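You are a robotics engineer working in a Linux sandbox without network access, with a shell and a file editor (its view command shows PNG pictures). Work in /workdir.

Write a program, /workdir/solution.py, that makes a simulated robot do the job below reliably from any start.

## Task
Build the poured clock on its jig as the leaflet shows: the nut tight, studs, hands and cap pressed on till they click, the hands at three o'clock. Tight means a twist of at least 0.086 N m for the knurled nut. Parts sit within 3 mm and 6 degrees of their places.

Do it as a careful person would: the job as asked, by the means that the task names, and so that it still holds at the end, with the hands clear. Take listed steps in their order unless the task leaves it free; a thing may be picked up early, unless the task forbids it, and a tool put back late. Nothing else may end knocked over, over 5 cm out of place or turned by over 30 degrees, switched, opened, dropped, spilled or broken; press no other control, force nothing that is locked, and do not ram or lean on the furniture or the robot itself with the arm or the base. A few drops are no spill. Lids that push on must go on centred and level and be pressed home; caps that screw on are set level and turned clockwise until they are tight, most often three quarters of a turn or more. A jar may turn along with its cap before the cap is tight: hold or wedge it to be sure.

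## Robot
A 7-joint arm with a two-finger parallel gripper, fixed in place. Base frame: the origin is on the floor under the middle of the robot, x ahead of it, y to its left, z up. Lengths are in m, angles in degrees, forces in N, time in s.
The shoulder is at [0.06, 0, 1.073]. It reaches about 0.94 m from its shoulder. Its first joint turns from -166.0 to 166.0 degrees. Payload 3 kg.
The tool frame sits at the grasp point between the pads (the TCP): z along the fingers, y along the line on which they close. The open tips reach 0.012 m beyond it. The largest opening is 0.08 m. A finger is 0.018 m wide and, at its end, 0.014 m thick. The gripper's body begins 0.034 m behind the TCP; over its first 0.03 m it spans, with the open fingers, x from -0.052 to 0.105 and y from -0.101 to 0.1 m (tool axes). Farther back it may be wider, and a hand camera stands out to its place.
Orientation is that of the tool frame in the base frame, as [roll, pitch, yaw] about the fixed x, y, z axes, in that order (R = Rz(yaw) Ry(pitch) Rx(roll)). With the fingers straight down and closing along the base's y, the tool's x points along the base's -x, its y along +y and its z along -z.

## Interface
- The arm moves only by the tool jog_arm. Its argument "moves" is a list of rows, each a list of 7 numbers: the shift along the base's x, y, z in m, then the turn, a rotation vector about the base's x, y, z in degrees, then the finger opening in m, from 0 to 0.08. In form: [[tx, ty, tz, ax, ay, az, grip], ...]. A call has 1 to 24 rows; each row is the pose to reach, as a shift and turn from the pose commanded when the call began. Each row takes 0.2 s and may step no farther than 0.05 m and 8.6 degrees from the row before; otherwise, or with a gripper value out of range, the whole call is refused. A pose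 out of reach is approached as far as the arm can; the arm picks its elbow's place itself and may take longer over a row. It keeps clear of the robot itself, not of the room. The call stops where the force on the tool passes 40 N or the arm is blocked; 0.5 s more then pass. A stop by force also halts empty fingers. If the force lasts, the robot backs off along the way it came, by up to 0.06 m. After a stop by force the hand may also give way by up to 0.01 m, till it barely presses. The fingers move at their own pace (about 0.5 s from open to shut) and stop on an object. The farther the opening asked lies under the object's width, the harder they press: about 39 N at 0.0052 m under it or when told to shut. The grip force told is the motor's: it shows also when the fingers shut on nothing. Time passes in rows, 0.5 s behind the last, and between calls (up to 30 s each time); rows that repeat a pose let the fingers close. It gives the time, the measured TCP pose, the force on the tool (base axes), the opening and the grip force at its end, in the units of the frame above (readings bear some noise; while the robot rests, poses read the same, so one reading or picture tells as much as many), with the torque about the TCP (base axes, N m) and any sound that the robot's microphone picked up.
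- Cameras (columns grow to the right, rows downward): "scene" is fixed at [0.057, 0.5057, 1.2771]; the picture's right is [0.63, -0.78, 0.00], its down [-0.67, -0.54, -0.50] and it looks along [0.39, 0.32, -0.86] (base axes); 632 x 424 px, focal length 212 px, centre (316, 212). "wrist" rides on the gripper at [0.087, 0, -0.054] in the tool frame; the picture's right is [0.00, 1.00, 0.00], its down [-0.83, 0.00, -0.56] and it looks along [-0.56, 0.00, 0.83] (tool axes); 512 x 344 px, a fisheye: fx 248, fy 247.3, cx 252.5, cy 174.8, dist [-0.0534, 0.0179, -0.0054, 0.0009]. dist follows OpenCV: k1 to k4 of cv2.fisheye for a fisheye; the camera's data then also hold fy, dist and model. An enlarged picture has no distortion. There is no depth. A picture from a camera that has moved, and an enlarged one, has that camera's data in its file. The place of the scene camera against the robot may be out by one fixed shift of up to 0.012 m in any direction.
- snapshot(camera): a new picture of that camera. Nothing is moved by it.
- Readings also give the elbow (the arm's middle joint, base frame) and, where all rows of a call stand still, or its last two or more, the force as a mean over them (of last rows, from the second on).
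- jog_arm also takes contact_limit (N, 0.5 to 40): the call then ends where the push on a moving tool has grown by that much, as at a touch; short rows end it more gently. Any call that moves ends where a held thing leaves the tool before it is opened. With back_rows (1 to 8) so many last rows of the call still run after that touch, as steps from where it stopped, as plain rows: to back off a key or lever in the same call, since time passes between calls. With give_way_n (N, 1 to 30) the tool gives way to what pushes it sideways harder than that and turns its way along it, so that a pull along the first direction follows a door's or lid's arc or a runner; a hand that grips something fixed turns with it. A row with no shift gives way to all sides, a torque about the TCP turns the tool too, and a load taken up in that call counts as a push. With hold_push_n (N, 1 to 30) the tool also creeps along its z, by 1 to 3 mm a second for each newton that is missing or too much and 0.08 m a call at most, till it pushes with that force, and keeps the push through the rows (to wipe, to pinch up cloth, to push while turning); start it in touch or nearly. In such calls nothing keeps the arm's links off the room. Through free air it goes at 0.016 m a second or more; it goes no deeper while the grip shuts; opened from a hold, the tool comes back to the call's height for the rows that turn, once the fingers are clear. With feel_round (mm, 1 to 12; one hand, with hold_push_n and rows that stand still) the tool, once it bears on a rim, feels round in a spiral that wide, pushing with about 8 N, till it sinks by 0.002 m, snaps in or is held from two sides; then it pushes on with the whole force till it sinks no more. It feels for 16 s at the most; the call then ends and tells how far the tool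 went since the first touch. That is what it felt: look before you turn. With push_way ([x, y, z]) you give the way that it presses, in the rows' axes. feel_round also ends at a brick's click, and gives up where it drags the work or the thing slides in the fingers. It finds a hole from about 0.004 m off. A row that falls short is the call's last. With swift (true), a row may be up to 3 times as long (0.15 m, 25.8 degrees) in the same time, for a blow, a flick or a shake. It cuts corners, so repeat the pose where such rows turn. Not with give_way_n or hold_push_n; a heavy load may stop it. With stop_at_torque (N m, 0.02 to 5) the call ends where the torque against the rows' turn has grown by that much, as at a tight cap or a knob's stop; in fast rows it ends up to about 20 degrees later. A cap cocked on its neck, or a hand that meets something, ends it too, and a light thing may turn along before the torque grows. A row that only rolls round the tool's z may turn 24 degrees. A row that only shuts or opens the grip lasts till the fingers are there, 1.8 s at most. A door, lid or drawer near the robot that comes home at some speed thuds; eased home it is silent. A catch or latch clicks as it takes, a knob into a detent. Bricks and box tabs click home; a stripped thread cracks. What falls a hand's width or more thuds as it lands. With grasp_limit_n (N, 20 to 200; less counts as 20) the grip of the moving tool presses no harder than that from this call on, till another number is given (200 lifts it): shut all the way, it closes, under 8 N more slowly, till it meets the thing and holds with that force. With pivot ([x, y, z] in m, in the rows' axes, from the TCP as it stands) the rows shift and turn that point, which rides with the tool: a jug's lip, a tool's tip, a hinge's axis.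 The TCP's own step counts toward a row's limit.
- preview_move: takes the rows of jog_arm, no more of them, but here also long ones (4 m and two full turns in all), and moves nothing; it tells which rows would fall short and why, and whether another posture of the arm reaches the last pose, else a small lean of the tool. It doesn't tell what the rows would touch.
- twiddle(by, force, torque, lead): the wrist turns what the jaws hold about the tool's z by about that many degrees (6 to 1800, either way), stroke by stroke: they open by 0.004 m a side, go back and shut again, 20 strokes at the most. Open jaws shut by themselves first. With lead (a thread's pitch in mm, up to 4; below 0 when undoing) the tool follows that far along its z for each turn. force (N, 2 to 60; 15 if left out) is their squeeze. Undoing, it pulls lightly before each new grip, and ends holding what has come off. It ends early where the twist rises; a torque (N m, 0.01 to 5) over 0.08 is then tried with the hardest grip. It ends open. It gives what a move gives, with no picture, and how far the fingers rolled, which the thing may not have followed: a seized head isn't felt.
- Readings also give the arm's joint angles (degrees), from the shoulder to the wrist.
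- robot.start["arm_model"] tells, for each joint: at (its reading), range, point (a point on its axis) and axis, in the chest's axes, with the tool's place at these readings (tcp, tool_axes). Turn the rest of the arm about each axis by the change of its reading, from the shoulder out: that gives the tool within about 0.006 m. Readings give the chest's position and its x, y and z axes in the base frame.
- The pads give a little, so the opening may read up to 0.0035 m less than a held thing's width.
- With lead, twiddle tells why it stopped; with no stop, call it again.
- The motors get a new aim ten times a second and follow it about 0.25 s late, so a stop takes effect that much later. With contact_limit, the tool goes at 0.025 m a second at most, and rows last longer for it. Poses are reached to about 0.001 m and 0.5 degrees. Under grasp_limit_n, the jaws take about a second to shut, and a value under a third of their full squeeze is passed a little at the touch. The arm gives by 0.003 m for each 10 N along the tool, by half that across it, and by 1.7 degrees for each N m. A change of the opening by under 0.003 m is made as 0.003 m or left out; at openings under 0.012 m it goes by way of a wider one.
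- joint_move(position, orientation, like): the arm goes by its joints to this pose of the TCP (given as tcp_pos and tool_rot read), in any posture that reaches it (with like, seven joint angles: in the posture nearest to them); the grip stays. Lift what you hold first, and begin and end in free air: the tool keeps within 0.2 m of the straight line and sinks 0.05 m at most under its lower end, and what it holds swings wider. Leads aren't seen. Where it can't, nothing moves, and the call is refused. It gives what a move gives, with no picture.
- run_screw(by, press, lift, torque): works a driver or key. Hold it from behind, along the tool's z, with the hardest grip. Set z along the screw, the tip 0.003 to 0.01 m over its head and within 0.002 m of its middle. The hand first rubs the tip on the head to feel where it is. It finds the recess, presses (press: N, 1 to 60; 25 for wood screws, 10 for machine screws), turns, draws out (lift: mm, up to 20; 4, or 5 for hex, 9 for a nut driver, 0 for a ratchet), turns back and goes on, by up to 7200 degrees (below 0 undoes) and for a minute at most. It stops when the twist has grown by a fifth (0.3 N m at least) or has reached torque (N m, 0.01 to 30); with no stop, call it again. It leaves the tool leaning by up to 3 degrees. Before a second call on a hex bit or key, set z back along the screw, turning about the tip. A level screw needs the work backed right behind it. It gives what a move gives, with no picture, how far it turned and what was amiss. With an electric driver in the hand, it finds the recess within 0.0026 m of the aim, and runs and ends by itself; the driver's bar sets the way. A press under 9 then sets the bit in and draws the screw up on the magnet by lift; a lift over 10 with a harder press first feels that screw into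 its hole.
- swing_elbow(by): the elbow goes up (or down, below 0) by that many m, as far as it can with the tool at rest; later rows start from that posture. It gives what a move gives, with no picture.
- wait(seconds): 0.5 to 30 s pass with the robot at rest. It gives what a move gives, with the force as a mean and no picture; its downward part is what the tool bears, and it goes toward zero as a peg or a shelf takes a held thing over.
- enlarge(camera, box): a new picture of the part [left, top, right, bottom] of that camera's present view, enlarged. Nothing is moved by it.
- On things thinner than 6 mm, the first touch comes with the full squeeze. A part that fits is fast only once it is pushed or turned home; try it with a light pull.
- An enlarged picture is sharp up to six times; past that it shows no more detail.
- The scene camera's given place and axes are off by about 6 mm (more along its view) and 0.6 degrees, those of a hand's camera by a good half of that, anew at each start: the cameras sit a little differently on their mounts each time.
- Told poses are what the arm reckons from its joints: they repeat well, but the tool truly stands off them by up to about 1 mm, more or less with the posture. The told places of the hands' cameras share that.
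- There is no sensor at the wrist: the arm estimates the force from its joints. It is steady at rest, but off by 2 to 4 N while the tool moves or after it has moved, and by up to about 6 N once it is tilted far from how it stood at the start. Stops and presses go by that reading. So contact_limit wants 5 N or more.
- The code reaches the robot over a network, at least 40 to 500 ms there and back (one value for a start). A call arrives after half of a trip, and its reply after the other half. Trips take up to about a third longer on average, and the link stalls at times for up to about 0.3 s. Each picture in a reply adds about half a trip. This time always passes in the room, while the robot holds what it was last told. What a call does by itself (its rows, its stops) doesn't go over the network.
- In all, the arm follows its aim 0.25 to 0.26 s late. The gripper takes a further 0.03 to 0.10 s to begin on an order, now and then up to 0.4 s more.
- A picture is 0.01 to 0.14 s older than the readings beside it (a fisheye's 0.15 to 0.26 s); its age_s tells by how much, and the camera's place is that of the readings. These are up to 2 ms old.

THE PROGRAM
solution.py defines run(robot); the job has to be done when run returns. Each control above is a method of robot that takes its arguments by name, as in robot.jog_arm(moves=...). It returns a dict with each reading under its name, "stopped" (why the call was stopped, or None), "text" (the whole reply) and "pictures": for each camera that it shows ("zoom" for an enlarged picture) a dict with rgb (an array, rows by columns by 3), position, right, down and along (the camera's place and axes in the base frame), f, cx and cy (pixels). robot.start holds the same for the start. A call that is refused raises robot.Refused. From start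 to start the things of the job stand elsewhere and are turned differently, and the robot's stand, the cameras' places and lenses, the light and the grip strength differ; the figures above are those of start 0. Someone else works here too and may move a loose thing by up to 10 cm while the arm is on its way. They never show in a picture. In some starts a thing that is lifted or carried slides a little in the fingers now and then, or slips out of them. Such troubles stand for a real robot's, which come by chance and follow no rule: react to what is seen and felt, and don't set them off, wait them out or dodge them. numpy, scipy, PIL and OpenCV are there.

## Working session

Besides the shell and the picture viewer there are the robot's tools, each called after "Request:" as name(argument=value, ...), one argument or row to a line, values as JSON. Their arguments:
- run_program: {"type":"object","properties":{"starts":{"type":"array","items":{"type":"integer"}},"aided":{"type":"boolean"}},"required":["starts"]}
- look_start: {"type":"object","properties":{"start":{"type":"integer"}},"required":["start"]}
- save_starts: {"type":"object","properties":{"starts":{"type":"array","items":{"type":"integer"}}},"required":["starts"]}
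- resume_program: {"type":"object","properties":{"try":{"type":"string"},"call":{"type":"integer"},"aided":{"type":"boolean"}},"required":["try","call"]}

Start 0 reads:
time_s: 0.0
tcp_pos: [0.4748, 0.0109, 1.0915]
tool_rot: [-180.0, -0.1, -180.0]
force: [0.0, 0.0, 0.0]
moment: [0.0, 0.0, 0.0]
opening: 0.08
grip_force: 0.1
joint angles: [1.0, -24.0, 0.5, 140.4, 0.2, 63.7, 1.3]
elbow: [0.007, 0.0001, 1.3951]
chest position: [0.0, 0.0001, 1.0731]
chest axes: [[1.0, 0.0, 0.0], [0.0, 1.0, 0.0], [0.0, 0.0, 1.0]]
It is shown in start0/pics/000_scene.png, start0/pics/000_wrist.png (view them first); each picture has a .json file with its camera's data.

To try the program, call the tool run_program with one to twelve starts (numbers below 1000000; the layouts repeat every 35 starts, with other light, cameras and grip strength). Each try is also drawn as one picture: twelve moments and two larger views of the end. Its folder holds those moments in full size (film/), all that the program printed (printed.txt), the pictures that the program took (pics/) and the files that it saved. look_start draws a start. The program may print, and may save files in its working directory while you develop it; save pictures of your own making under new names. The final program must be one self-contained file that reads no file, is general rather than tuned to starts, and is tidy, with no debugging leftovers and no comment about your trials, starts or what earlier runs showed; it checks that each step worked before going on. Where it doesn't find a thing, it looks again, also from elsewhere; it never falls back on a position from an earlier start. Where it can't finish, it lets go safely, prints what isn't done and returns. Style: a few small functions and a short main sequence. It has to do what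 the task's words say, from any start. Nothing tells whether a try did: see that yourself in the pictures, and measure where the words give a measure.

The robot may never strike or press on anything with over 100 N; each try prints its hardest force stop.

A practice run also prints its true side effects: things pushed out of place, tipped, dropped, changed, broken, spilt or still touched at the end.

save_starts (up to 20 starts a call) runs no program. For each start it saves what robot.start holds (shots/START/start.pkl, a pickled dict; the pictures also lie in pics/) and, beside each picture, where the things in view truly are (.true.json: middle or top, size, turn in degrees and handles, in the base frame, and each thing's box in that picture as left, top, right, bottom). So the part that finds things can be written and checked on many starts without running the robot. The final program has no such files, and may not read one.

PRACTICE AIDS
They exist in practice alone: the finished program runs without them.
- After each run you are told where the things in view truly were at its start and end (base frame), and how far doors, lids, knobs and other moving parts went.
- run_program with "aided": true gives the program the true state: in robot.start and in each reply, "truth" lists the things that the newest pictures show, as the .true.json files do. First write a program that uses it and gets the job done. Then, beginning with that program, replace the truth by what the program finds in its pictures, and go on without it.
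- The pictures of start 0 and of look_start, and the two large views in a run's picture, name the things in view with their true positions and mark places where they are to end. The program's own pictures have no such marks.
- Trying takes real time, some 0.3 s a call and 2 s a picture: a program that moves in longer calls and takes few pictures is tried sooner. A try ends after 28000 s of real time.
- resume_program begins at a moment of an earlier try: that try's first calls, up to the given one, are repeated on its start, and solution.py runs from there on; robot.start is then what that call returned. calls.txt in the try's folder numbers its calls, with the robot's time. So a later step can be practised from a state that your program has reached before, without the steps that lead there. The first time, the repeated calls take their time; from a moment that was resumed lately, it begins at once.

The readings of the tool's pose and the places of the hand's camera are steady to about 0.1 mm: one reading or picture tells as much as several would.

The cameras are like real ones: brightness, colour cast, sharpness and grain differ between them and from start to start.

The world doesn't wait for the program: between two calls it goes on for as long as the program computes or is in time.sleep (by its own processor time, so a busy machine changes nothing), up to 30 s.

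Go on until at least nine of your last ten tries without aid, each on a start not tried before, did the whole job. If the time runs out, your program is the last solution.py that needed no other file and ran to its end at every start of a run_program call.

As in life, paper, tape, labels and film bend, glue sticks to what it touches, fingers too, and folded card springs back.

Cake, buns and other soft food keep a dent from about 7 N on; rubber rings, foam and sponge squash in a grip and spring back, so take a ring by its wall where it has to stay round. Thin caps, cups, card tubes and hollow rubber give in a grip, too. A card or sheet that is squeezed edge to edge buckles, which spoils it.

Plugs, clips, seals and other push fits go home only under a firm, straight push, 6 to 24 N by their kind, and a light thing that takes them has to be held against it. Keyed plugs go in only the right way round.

```bash
cd /workdir; ls -laR . | head -50; cat start0/pics/*.json
```

```text
.:
total 16
drwxr-xr-x  4 agent agent 4096 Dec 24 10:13 .
drwxr-xr-x 22 root  root  4096 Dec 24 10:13 ..
drwxr-xr-x  2 agent agent 4096 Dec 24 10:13 pics
drwxr-xr-x  3 agent agent 4096 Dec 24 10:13 start0

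./pics:
total 8
drwxr-xr-x 2 agent agent 4096 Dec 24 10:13 .
drwxr-xr-x 4 agent agent 4096 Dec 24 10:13 ..

./start0:
total 12
drwxr-xr-x 3 agent agent 4096 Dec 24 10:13 .
drwxr-xr-x 4 agent agent 4096 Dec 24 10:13 ..
drwxr-xr-x 2 agent agent 4096 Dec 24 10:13 pics

./start0/pics:
total 708
drwxr-xr-x 2 agent agent   4096 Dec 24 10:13 .
drwxr-xr-x 3 agent agent   4096 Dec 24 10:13 ..
-rw-r--r-- 1 agent agent    196 Jan  1  1970 000_scene.json
-rw-r--r-- 1 agent agent 443455 Jan  1  1970 000_scene.png
-rw-r--r-- 1 agent agent    274 Jan  1  1970 000_wrist.json
-rw-r--r-- 1 agent agent 261256 Jan  1  1970 000_wrist.png
{"position": [0.057, 0.5057, 1.2771], "right": [0.6304, -0.7763, 0.0], "down": [-0.6708, -0.5447, -0.5033], "along": [0.3908, 0.3173, -0.8641], "f": 211.8, "cx": 316.0, "cy": 212.0, "age_s": 0.04}{"position": [0.3877, 0.0112, 1.1451], "right": [0.0005, 1.0, -0.0001], "down": [0.8276, -0.0005, 0.5613], "along": [0.5613, -0.0004, -0.8276], "f": 248.0, "cx": 252.5, "cy": 174.8, "fy": 247.3, "dist": [-0.0534, 0.0179, -0.0054, 0.0009], "model": "fisheye", "age_s": 0.215}
```

View /workdir/start0/pics/000_scene.png

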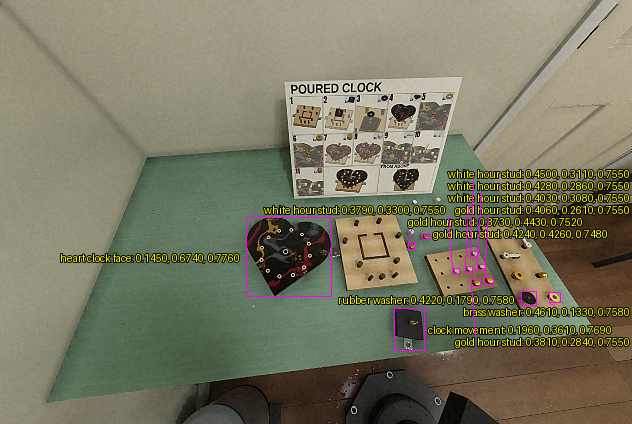

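View /workdir/start0/pics/000_wrist.png

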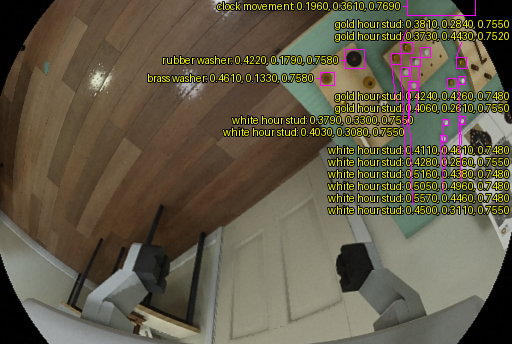

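```bash
cd /workdir; cat > solution.py <<'E'
def run(robot):
    print({k:v for k,v in robot.start.items() if k!='pictures'})
    for box in ([280,70,470,205],[285,88,375,148],[370,88,465,148],[285,130,375,200],[360,130,460,200],[235,205,345,300],[325,205,425,300],[410,230,570,320],[380,295,440,360],[390,190,460,260]):
        r=robot.enlarge(camera='scene',box=box)
        print(r['text'])
E
nproc; free -g; python3 -c "import cv2,scipy,numpy;print(cv2.__version__,scipy.__version__,numpy.__version__)"; pip list 2>/dev/null
```

```text
2
               total        used        free      shared  buff/cache   available
Mem:               3           0           3           0           0           3
Swap:              0           0           0
4.12.0 1.16.1 2.3.5
```

Request:
run_program(
  starts=[0],
  aided=true,
)

```text
start 0: the program ran to its end; ended at 5 s after 10 calls; force stops 0; side effects: none; picture: runs/001_start0/film.png
truly, at the start (base frame, m): clock movement middle [0.196, 0.361, 0.769], turned 120.0 degrees; heart clock face middle [0.145, 0.674, 0.776], turned -61.0 degrees; rubber washer middle [0.422, 0.179, 0.758], turned 131.0 degrees; brass washer middle [0.461, 0.133, 0.758], turned 131.0 degrees; gold hour stud middle [0.373, 0.443, 0.752], turned -68.0 degrees; gold hour stud middle [0.424, 0.426, 0.748], turned -3.0 degrees; gold hour stud middle [0.381, 0.284, 0.755], turned 138.0 degrees; gold hour stud middle [0.406, 0.261, 0.755], turned 138.0 degrees; white hour stud middle [0.411, 0.461, 0.748], turned 143.0 degrees; white hour stud middle [0.379, 0.33, 0.755], turned 138.0 degrees; white hour stud middle [0.403, 0.308, 0.755], turned 138.0 degrees; white hour stud middle [0.428, 0.286, 0.755], turned 138.0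 degrees; white hour stud middle [0.516, 0.438, 0.748], turned -48.0 degrees; white hour stud middle [0.505, 0.496, 0.748], turned -2.0 degrees; white hour stud middle [0.557, 0.446, 0.748], turned 76.0 degrees; white hour stud middle [0.45, 0.311, 0.755], turned 138.0 degrees
truly, at the end (base frame, m): clock movement middle [0.196, 0.361, 0.769], turned 120.0 degrees; heart clock face middle [0.145, 0.674, 0.776], turned -61.0 degrees; rubber washer middle [0.422, 0.179, 0.758], turned 131.0 degrees; brass washer middle [0.461, 0.133, 0.758], turned 131.0 degrees; gold hour stud middle [0.373, 0.443, 0.752], turned -68.0 degrees; gold hour stud middle [0.424, 0.426, 0.748], turned -3.0 degrees; gold hour stud middle [0.381, 0.284, 0.755], turned 138.0 degrees; gold hour stud middle [0.406, 0.261, 0.755], turned 138.0 degrees; white hour stud middle [0.411, 0.461, 0.748], turned 143.0 degrees; white hour stud middle [0.379, 0.33, 0.755], turned 138.0 degrees; white hour stud middle [0.403, 0.308, 0.755], turned 138.0 degrees; white hour stud middle [0.428, 0.286, 0.755], turned 138.0 degrees; white hour stud middle [0.516, 0.438, 0.748], turned -48.0 degrees; white hour stud middle [0.505, 0.496, 0.748], turned -2.0 degrees; white hour stud middle [0.557, 0.446, 0.748], turned 76.0 degrees; white hour stud middle [0.45, 0.311, 0.755], turned 138.0 degrees
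centre': [0.406, 0.261, 0.755], 'size': [0.015, 0.015, 0.016], 'yaw': 138.0, 'tilt': 0, 'foot_top_z': [0.747, 0.763]}, {'name': 'white hour stud', 'centre': [0.411, 0.461, 0.748], 'size': [0.012, 0.012, 0.016], 'yaw': 143.0, 'tilt': 0, 'foot_top_z': [0.74, 0.756]}, {'name': 'white hour stud', 'centre': [0.379, 0.33, 0.755], 'size': [0.012, 0.012, 0.016], 'yaw': 138.0, 'tilt': 0, 'foot_top_z': [0.747, 0.763]}, {'name': 'white hour stud', 'centre': [0.403, 0.308, 0.755], 'size': [0.012, 0.012, 0.016], 'yaw': 138.0, 'tilt': 0, 'foot_top_z': [0.747, 0.763]}, {'name': 'white hour stud', 'centre': [0.428, 0.286, 0.755], 'size': [0.012, 0.012, 0.016], 'yaw': 138.0, 'tilt': 0, 'foot_top_z': [0.747, 0.763]}, {'name': 'white hour stud', 'centre': [0.516, 0.438, 0.748], 'size': [0.012, 0.012, 0.016], 'yaw': -48.0, 'tilt': 0, 'foot_top_z': [0.74, 0.756]}, {'name': 'white hour stud', 'centre': [0.505, 0.496, 0.748], 'size': [0.012, 0.012, 0.016], 'yaw': -2.0, 'tilt': 0, 'foot_top_z': [0.74, 0.756]}, {'name': 'white hour stud', 'centre': [0.557, 0.446, 0.748], 'size': [0.012, 0.012, 0.016], 'yaw': 76.0, 'tilt': 0, 'foot_top_z': [0.74, 0.756]}, {'name': 'white hour stud', 'centre': [0.45, 0.311, 0.755], 'size': [0.012, 0.012, 0.016], 'yaw': 138.0, 'tilt': 0, 'foot_top_z': [0.747, 0.763]}], 'arm_model': {'at': [0.99, -24.04, 0.46, 140.41, 0.21, 63.71, 1.29], 'range': [[-164.0, 164.0], [-99.0, 99.0], [-164.0, 164.0], [6.0, 174.0], [-164.0, 164.0], [-33.0, 179.0], [-209.0, 119.0]], 'point': [[0.06, 0.0, 0.0], [0.06, 0.0, 0.0], [-0.0687, -0.0022, 0.2886], [0.0066, -0.0003, 0.3222], [0.3872, 0.0088, 0.2256], [0.3872, 0.0088, 0.2256], [0.475, 0.0108, 0.1184]], 'axis': [[0.0, 0.0, 1.0], [-0.0173, 0.9999, 0.0], [-0.4073, -0.007, 0.9133], [-0.0246, 0.9997, -0.0033], [0.8957, 0.0206, -0.4442], [-0.023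, 0.9997, -0.0001], [-0.0014, -0.0001, -1.0]], 'slides': [False, False, False, False, False, False, False], 'tcp': [0.4749, 0.0108, 0.0184], 'tool_axes': [[-1.0, -0.0005, 0.0014], [-0.0005, 1.0, -0.0001], [-0.0014, -0.0001, -1.0]]}}
3.14 times; it has an f, cx and cy of its own
7.02 times; it has an f, cx and cy of its own
6.65 times; it has an f, cx and cy of its own
6.06 times; it has an f, cx and cy of its own
6.06 times; it has an f, cx and cy of its own
4.46 times; it has an f, cx and cy of its own
4.46 times; it has an f, cx and cy of its own
3.95 times; it has an f, cx and cy of its own
6.52 times; it has an f, cx and cy of its own
6.06 times; it has an f, cx and cy of its own
```

Request:
save_starts(
  starts=[0,1,2,3,4,5,6,7,8,9,10,11,12,13,14,15,16,17,18,19],
)

```text
shots/0: start.pkl, pics/000_scene.true.json, pics/000_wrist.true.json
shots/1: start.pkl, pics/000_scene.true.json, pics/000_wrist.true.json
shots/2: start.pkl, pics/000_scene.true.json, pics/000_wrist.true.json
shots/3: start.pkl, pics/000_scene.true.json, pics/000_wrist.true.json
shots/4: start.pkl, pics/000_scene.true.json, pics/000_wrist.true.json
shots/5: start.pkl, pics/000_scene.true.json, pics/000_wrist.true.json
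shots/6: start.pkl, pics/000_scene.true.json, pics/000_wrist.true.json
shots/7: start.pkl, pics/000_scene.true.json, pics/000_wrist.true.json
shots/8: start.pkl, pics/000_scene.true.json, pics/000_wrist.true.json
shots/9: start.pkl, pics/000_scene.true.json, pics/000_wrist.true.json
shots/10: start.pkl, pics/000_scene.true.json, pics/000_wrist.true.json
shots/11: start.pkl, pics/000_scene.true.json, pics/000_wrist.true.json
shots/12: start.pkl, pics/000_scene.true.json, pics/000_wrist.true.json
shots/13: start.pkl, pics/000_scene.true.json, pics/000_wrist.true.json
shots/14: start.pkl, pics/000_scene.true.json, pics/000_wrist.true.json
shots/15: start.pkl, pics/000_scene.true.json, pics/000_wrist.true.json
shots/16: start.pkl, pics/000_scene.true.json, pics/000_wrist.true.json
shots/17: start.pkl, pics/000_scene.true.json, pics/000_wrist.true.json
shots/18: start.pkl, pics/000_scene.true.json, pics/000_wrist.true.json
shots/19: start.pkl, pics/000_scene.true.json, pics/000_wrist.true.json
```

```bash
cd /workdir; ls -R runs/001_start0 shots/0; cat runs/001_start0/printed.txt | head -c 6000; cat shots/0/pics/000_scene.true.json | head -c 3000
```

```text
runs/001_start0:
calls.txt
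film
film.png
pics
printed.txt
solution.py

runs/001_start0/film:
00_0s.png
01_0s.png
02_0s.png
03_0s.png
04_0s.png
05_0s.png
06_5s.png
07_5s.png
08_5s.png
09_5s.png
10_5s.png
11_5s.png

runs/001_start0/pics:
000_scene.json
000_scene.png
000_wrist.json
000_wrist.png
001_zoom.json
001_zoom.png
002_zoom.json
002_zoom.png
003_zoom.json
003_zoom.png
004_zoom.json
004_zoom.png
005_zoom.json
005_zoom.png
006_zoom.json
006_zoom.png
007_zoom.json
007_zoom.png
008_zoom.json
008_zoom.png
009_zoom.json
009_zoom.png
010_zoom.json
010_zoom.png

shots/0:
pics
start.pkl

shots/0/pics:
000_scene.json
000_scene.png
000_scene.true.json
000_wrist.json
000_wrist.png
000_wrist.true.json
{'stopped': None, 'text': 'time_s: 0.0\ntcp_pos: [0.4748, 0.0109, 1.0915]\ntool_rot: [-180.0, -0.1, -180.0]\nforce: [0.0, 0.0, 0.0]\nmoment: [0.0, 0.0, 0.0]\nopening: 0.08\ngrip_force: 0.1\njoint angles: [1.0, -24.0, 0.5, 140.4, 0.2, 63.7, 1.3]\nelbow: [0.007, 0.0001, 1.3951]\nchest position: [0.0, 0.0001, 1.0731]\nchest axes: [[1.0, 0.0, 0.0], [0.0, 1.0, 0.0], [0.0, 0.0, 1.0]]', 'time_s': 0.0, 'tcp_pos': [0.4748, 0.0109, 1.0915], 'tool_rot': [-180.0, -0.1, -180.0], 'force': [0.0, 0.0, 0.0], 'moment': [0.0, 0.0, 0.0], 'opening': 0.08, 'grip_force': 0.1, 'joint angles': [1.0, -24.0, 0.5, 140.4, 0.2, 63.7, 1.3], 'elbow': [0.007, 0.0001, 1.3951], 'chest position': [0.0, 0.0001, 1.0731], 'chest axes': [[1.0, 0.0, 0.0], [0.0, 1.0, 0.0], [0.0, 0.0, 1.0]], 'truth': [{'name': 'clock movement', 'centre': [0.196, 0.361, 0.769], 'size': [0.056, 0.076, 0.058], 'yaw': 120.0, 'tilt': 0, 'foot_top_z': [0.74, 0.798]}, {'name': 'heart clock face', 'centre': [0.145, 0.674, 0.776], 'size': [0.213, 0.195, 0.008], 'yaw': -61.0, 'tilt': 0, 'foot_top_z': [0.772, 0.78]}, {'name': 'rubber washer', 'centre': [0.422, 0.179, 0.758], 'size':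 [0.028, 0.028, 0.003], 'yaw': 131.0, 'tilt': 0, 'foot_top_z': [0.757, 0.76]}, {'name': 'brass washer', 'centre': [0.461, 0.133, 0.758], 'size': [0.02, 0.02, 0.002], 'yaw': 131.0, 'tilt': 0, 'foot_top_z': [0.757, 0.759]}, {'name': 'gold hour stud', 'centre': [0.373, 0.443, 0.752], 'size': [0.015, 0.015, 0.016], 'yaw': -68.0, 'tilt': 0, 'foot_top_z': [0.744, 0.76]}, {'name': 'gold hour stud', 'centre': [0.424, 0.426, 0.748], 'size': [0.015, 0.015, 0.016], 'yaw': -3.0, 'tilt': 0, 'foot_top_z': [0.74, 0.756]}, {'name': 'gold hour stud', 'centre': [0.381, 0.284, 0.755], 'size': [0.015, 0.015, 0.016], 'yaw': 138.0, 'tilt': 0, 'foot_top_z': [0.747, 0.763]}, {'name': 'gold hour stud', 'centre': [0.406, 0.261, 0.755], 'size': [0.015, 0.015, 0.016], 'yaw': 138.0, 'tilt': 0, 'foot_top_z': [0.747, 0.763]}, {'name': 'white hour stud', 'centre': [0.411, 0.461, 0.748], 'size': [0.012, 0.012, 0.016], 'yaw': 143.0, 'tilt': 0, 'foot_top_z': [0.74, 0.756]}, {'name': 'white hour stud', 'centre': [0.379, 0.33, 0.755], 'size': [0.012, 0.012, 0.016], 'yaw': 138.0, 'tilt': 0, 'foot_top_z': [0.747, 0.763]}, {'name': 'white hour stud', 'centre': [0.403, 0.308, 0.755], 'size': [0.012, 0.012, 0.016], 'yaw': 138.0, 'tilt': 0, 'foot_top_z': [0.747, 0.763]}, {'name': 'white hour stud', 'centre': [0.428, 0.286, 0.755], 'size': [0.012, 0.012, 0.016], 'yaw': 138.0, 'tilt': 0, 'foot_top_z': [0.747, 0.763]}, {'name': 'white hour stud', 'centre': [0.516, 0.438, 0.748], 'size': [0.012, 0.012, 0.016], 'yaw': -48.0, 'tilt': 0, 'foot_top_z': [0.74, 0.756]}, {'name': 'white hour stud', 'centre': [0.505, 0.496, 0.748], 'size': [0.012, 0.012, 0.016], 'yaw': -2.0, 'tilt': 0, 'foot_top_z': [0.74, 0.756]}, {'name': 'white hour stud', 'centre': [0.557, 0.446, 0.748], 'size': [0.012, 0.012, 0.016], 'yaw': 76.0, 'tilt':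 0, 'foot_top_z': [0.74, 0.756]}, {'name': 'white hour stud', 'centre': [0.45, 0.311, 0.755], 'size': [0.012, 0.012, 0.016], 'yaw': 138.0, 'tilt': 0, 'foot_top_z': [0.747, 0.763]}], 'arm_model': {'at': [0.99, -24.04, 0.46, 140.41, 0.21, 63.71, 1.29], 'range': [[-164.0, 164.0], [-99.0, 99.0], [-164.0, 164.0], [6.0, 174.0], [-164.0, 164.0], [-33.0, 179.0], [-209.0, 119.0]], 'point': [[0.06, 0.0, 0.0], [0.06, 0.0, 0.0], [-0.0687, -0.0022, 0.2886], [0.0066, -0.0003, 0.3222], [0.3872, 0.0088, 0.2256], [0.3872, 0.0088, 0.2256], [0.475, 0.0108, 0.1184]], 'axis': [[0.0, 0.0, 1.0], [-0.0173, 0.9999, 0.0], [-0.4073, -0.007, 0.9133], [-0.0246, 0.9997, -0.0033], [0.8957, 0.0206, -0.4442], [-0.023, 0.9997, -0.0001], [-0.0014, -0.0001, -1.0]], 'slides': [False, False, False, False, False, False, False], 'tcp': [0.4749, 0.0108, 0.0184], 'tool_axes': [[-1.0, -0.0005, 0.0014], [-0.0005, 1.0, -0.0001], [-0.0014, -0.0001, -1.0]]}}
3.14 times; it has an f, cx and cy of its own
7.02 times; it has an f, cx and cy of its own
6.65 times; it has an f, cx and cy of its own
6.06 times; it has an f, cx and cy of its own
6.06 times; it has an f, cx and cy of its own
4.46 times; it has an f, cx and cy of its own
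4.46 times; it has an f, cx and cy of its own
3.95 times; it has an f, cx and cy of its own
6.52 times; it has an f, cx and cy of its own
6.06 times; it has an f, cx and cy of its own
{"time_s": 0.0, "things": [{"name": "clock movement", "centre": [0.196, 0.361, 0.769], "size": [0.056, 0.076, 0.058], "yaw": 120.0, "tilt": 0, "foot_top_z": [0.74, 0.798], "box": [394, 308, 424, 350]}, {"name": "heart clock face", "centre": [0.145, 0.674, 0.776], "size": [0.213, 0.195, 0.008], "yaw": -61.0, "tilt": 0, "foot_top_z": [0.772, 0.78], "box": [246, 217, 331, 296]}, {"name": "rubber washer", "centre": [0.422, 0.179, 0.758], "size": [0.028, 0.028, 0.003], "yaw": 131.0, "tilt": 0, "foot_top_z": [0.757, 0.76], "box": [521, 291, 536, 305]}, {"name": "brass washer", "centre": [0.461, 0.133, 0.758], "size": [0.02, 0.02, 0.002], "yaw": 131.0, "tilt": 0, "foot_top_z": [0.757, 0.759], "box": [549, 292, 560, 302]}, {"name": "gold hour stud", "centre": [0.373, 0.443, 0.752], "size": [0.015, 0.015, 0.016], "yaw": -68.0, "tilt": 0, "foot_top_z": [0.744, 0.76], "box": [408, 242, 415, 249]}, {"name": "gold hour stud", "centre": [0.424, 0.426, 0.748], "size": [0.015, 0.015, 0.016], "yaw": -3.0, "tilt": 0, "foot_top_z": [0.74, 0.756], "box": [422, 233, 429, 239]}, {"name": "gold hour stud", "centre": [0.381, 0.284, 0.755], "size": [0.015, 0.015, 0.016], "yaw": 138.0, "tilt": 0, "foot_top_z": [0.747, 0.763], "box": [471, 279, 480, 286]}, {"name": "gold hour stud", "centre": [0.406, 0.261, 0.755], "size": [0.015, 0.015, 0.016], "yaw": 138.0, "tilt": 0, "foot_top_z": [0.747, 0.763], "box": [484, 277, 493, 284]}, {"name": "white hour stud", "centre": [0.411, 0.461, 0.748], "size": [0.012, 0.012, 0.016], "yaw": 143.0, "tilt": 0, "foot_top_z": [0.74, 0.756]}, {"name": "white hour stud", "centre": [0.379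, 0.33, 0.755], "size": [0.012, 0.012, 0.016], "yaw": 138.0, "tilt": 0, "foot_top_z": [0.747, 0.763], "box": [452, 268, 459, 274]}, {"name": "white hour stud", "centre": [0.403, 0.308, 0.755], "size": [0.012, 0.012, 0.016], "yaw": 138.0, "tilt": 0, "foot_top_z": [0.747, 0.763], "box": [465, 266, 472, 272]}, {"name": "white hour stud", "centre": [0.428, 0.286, 0.755], "size": [0.012, 0.012, 0.016], "yaw": 138.0, "tilt": 0, "foot_top_z": [0.747, 0.763], "box": [477, 264, 485, 270]}, {"name": "white hour stud", "centre": [0.516, 0.438, 0.748], "size": [0.012, 0.012, 0.016], "yaw": -48.0, "tilt": 0, "foot_top_z": [0.74, 0.756]}, {"name": "white hour stud", "centre": [0.505, 0.496, 0.748], "size": [0.012, 0.012, 0.016], "yaw": -2.0, "tilt": 0, "foot_top_z": [0.74, 0.756]}, {"name": "white hour stud", "centre": [0.557, 0.446, 0.748], "size": [0.012, 0.012, 0.016], "yaw": 76.0, "tilt": 0, "foot_top_z": [0.74, 0.756]}, {"name": "white hour stud", "centre": [0.45, 0.311, 0.755], "size": [0.012, 0.012, 0.016], "yaw": 138.0, "tilt": 0, "foot_top_z": [0.747, 0.763], "box": [470, 251, 477, 257]}]}
```

View /workdir/runs/001_start0/pics/001_zoom.png

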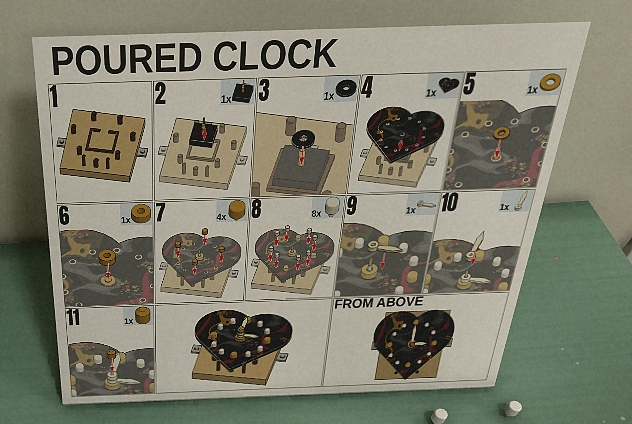

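View /workdir/runs/001_start0/pics/002_zoom.png

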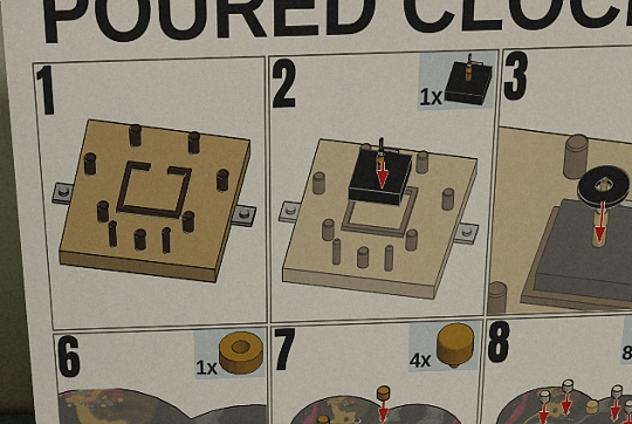

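View /workdir/runs/001_start0/pics/003_zoom.png

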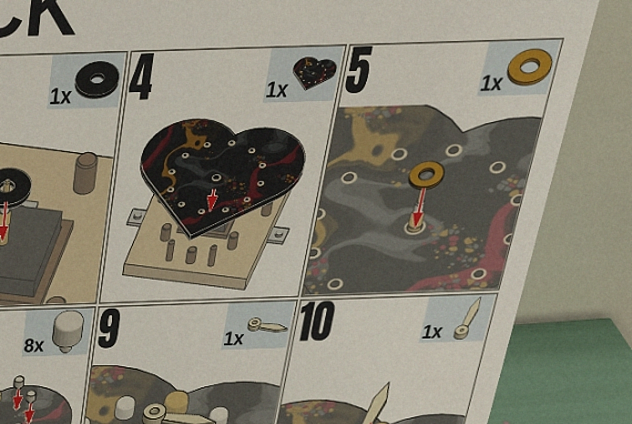

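View /workdir/runs/001_start0/pics/004_zoom.png

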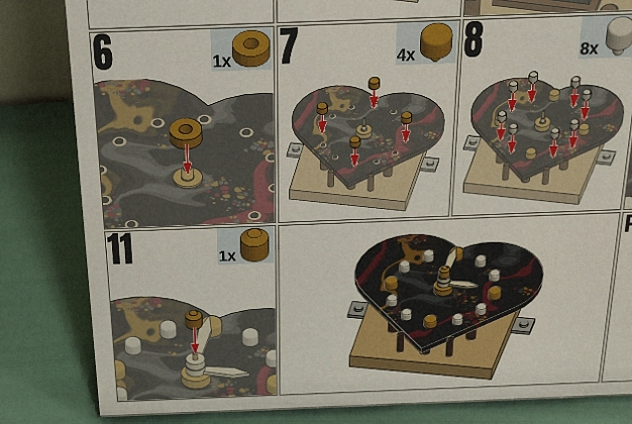

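View /workdir/runs/001_start0/pics/005_zoom.png

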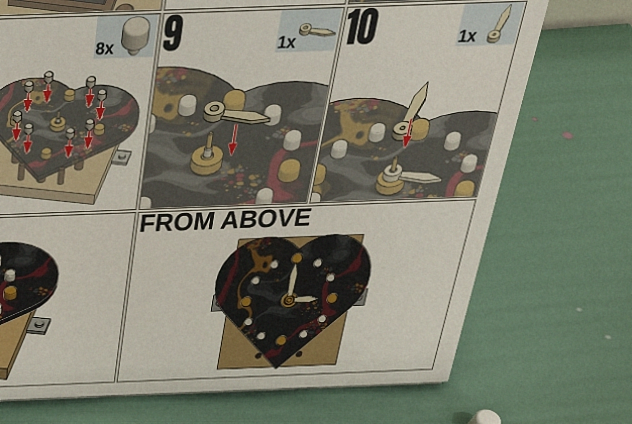

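View /workdir/runs/001_start0/film.png

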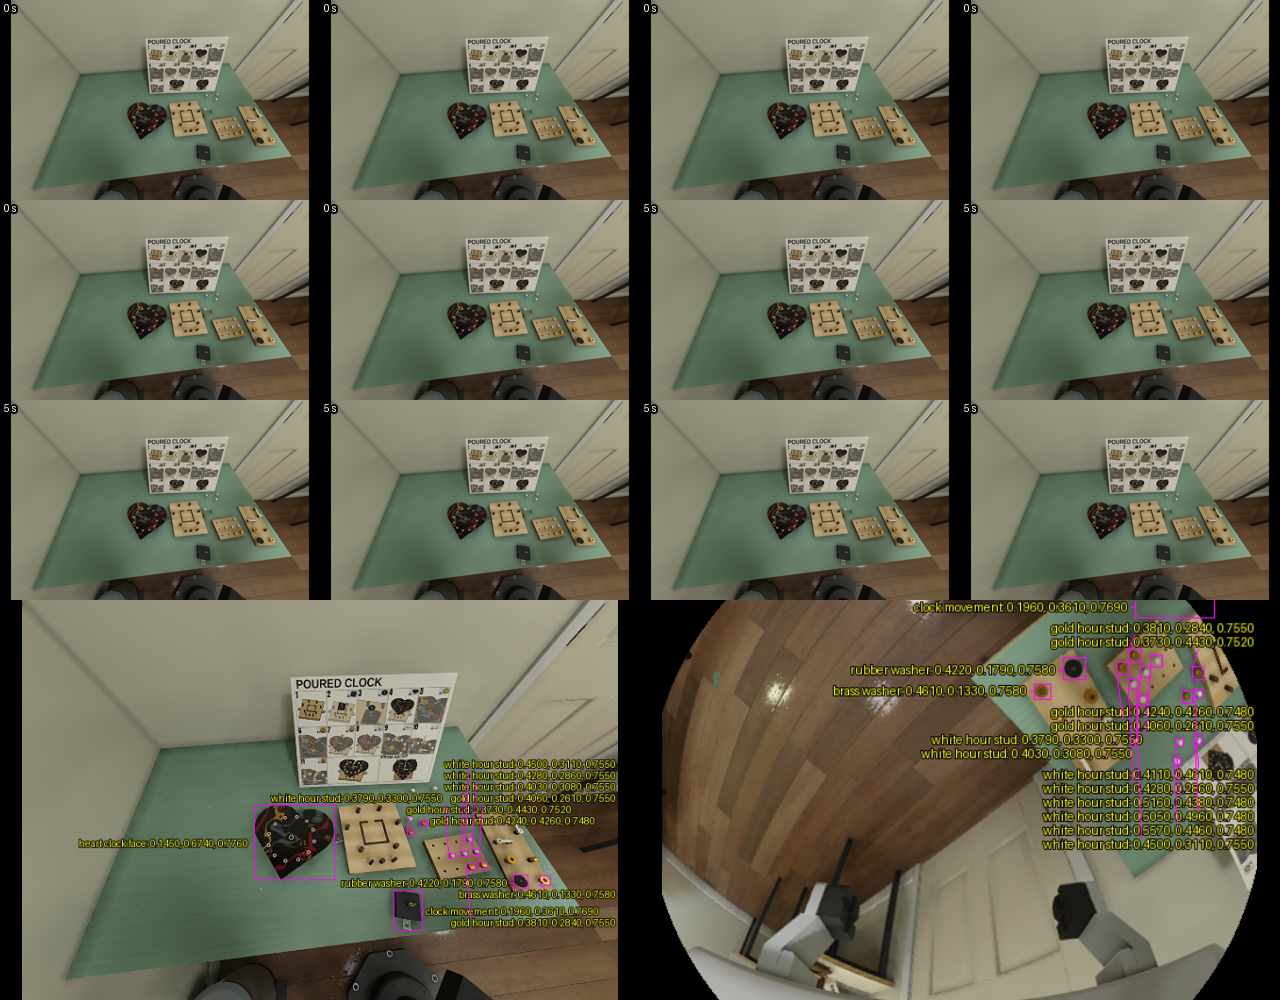

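```bash
cd /workdir; cat > mont.py <<'E'
import sys,cv2,numpy as np
def mont(out,files,cols=2,w=632,h=424):
    ims=[]
    for f in files:
        im=cv2.imread(f) if isinstance(f,str) else f
        s=min(w/im.shape[1],h/im.shape[0])
        im=cv2.resize(im,None,fx=s,fy=s,interpolation=cv2.INTER_AREA if s<1 else cv2.INTER_CUBIC)
        c=np.zeros((h,w,3),np.uint8);c[:im.shape[0],:im.shape[1]]=im[:h,:w]
        if isinstance(f,str): cv2.putText(c,'/'.join(f.split('/')[-3::2]),(3,14),0,0.45,(0,255,255),1)
        ims.append(c)
    while len(ims)%cols: ims.append(np.zeros((h,w,3),np.uint8))
    cv2.imwrite(out,np.vstack([np.hstack(ims[i:i+cols]) for i in range(0,len(ims),cols)]))
if __name__=='__main__':
    mont(sys.argv[1],sys.argv[3:],int(sys.argv[2]))
E
python3 mont.py pics/m.png 2 runs/001_start0/pics/0{06,07,08,09,10}_zoom.png
python3 mont.py pics/m2.png 3 shots/{1,2,3,4,5,6,7,8,9}/pics/000_scene.png
```

```text
(no output)
```

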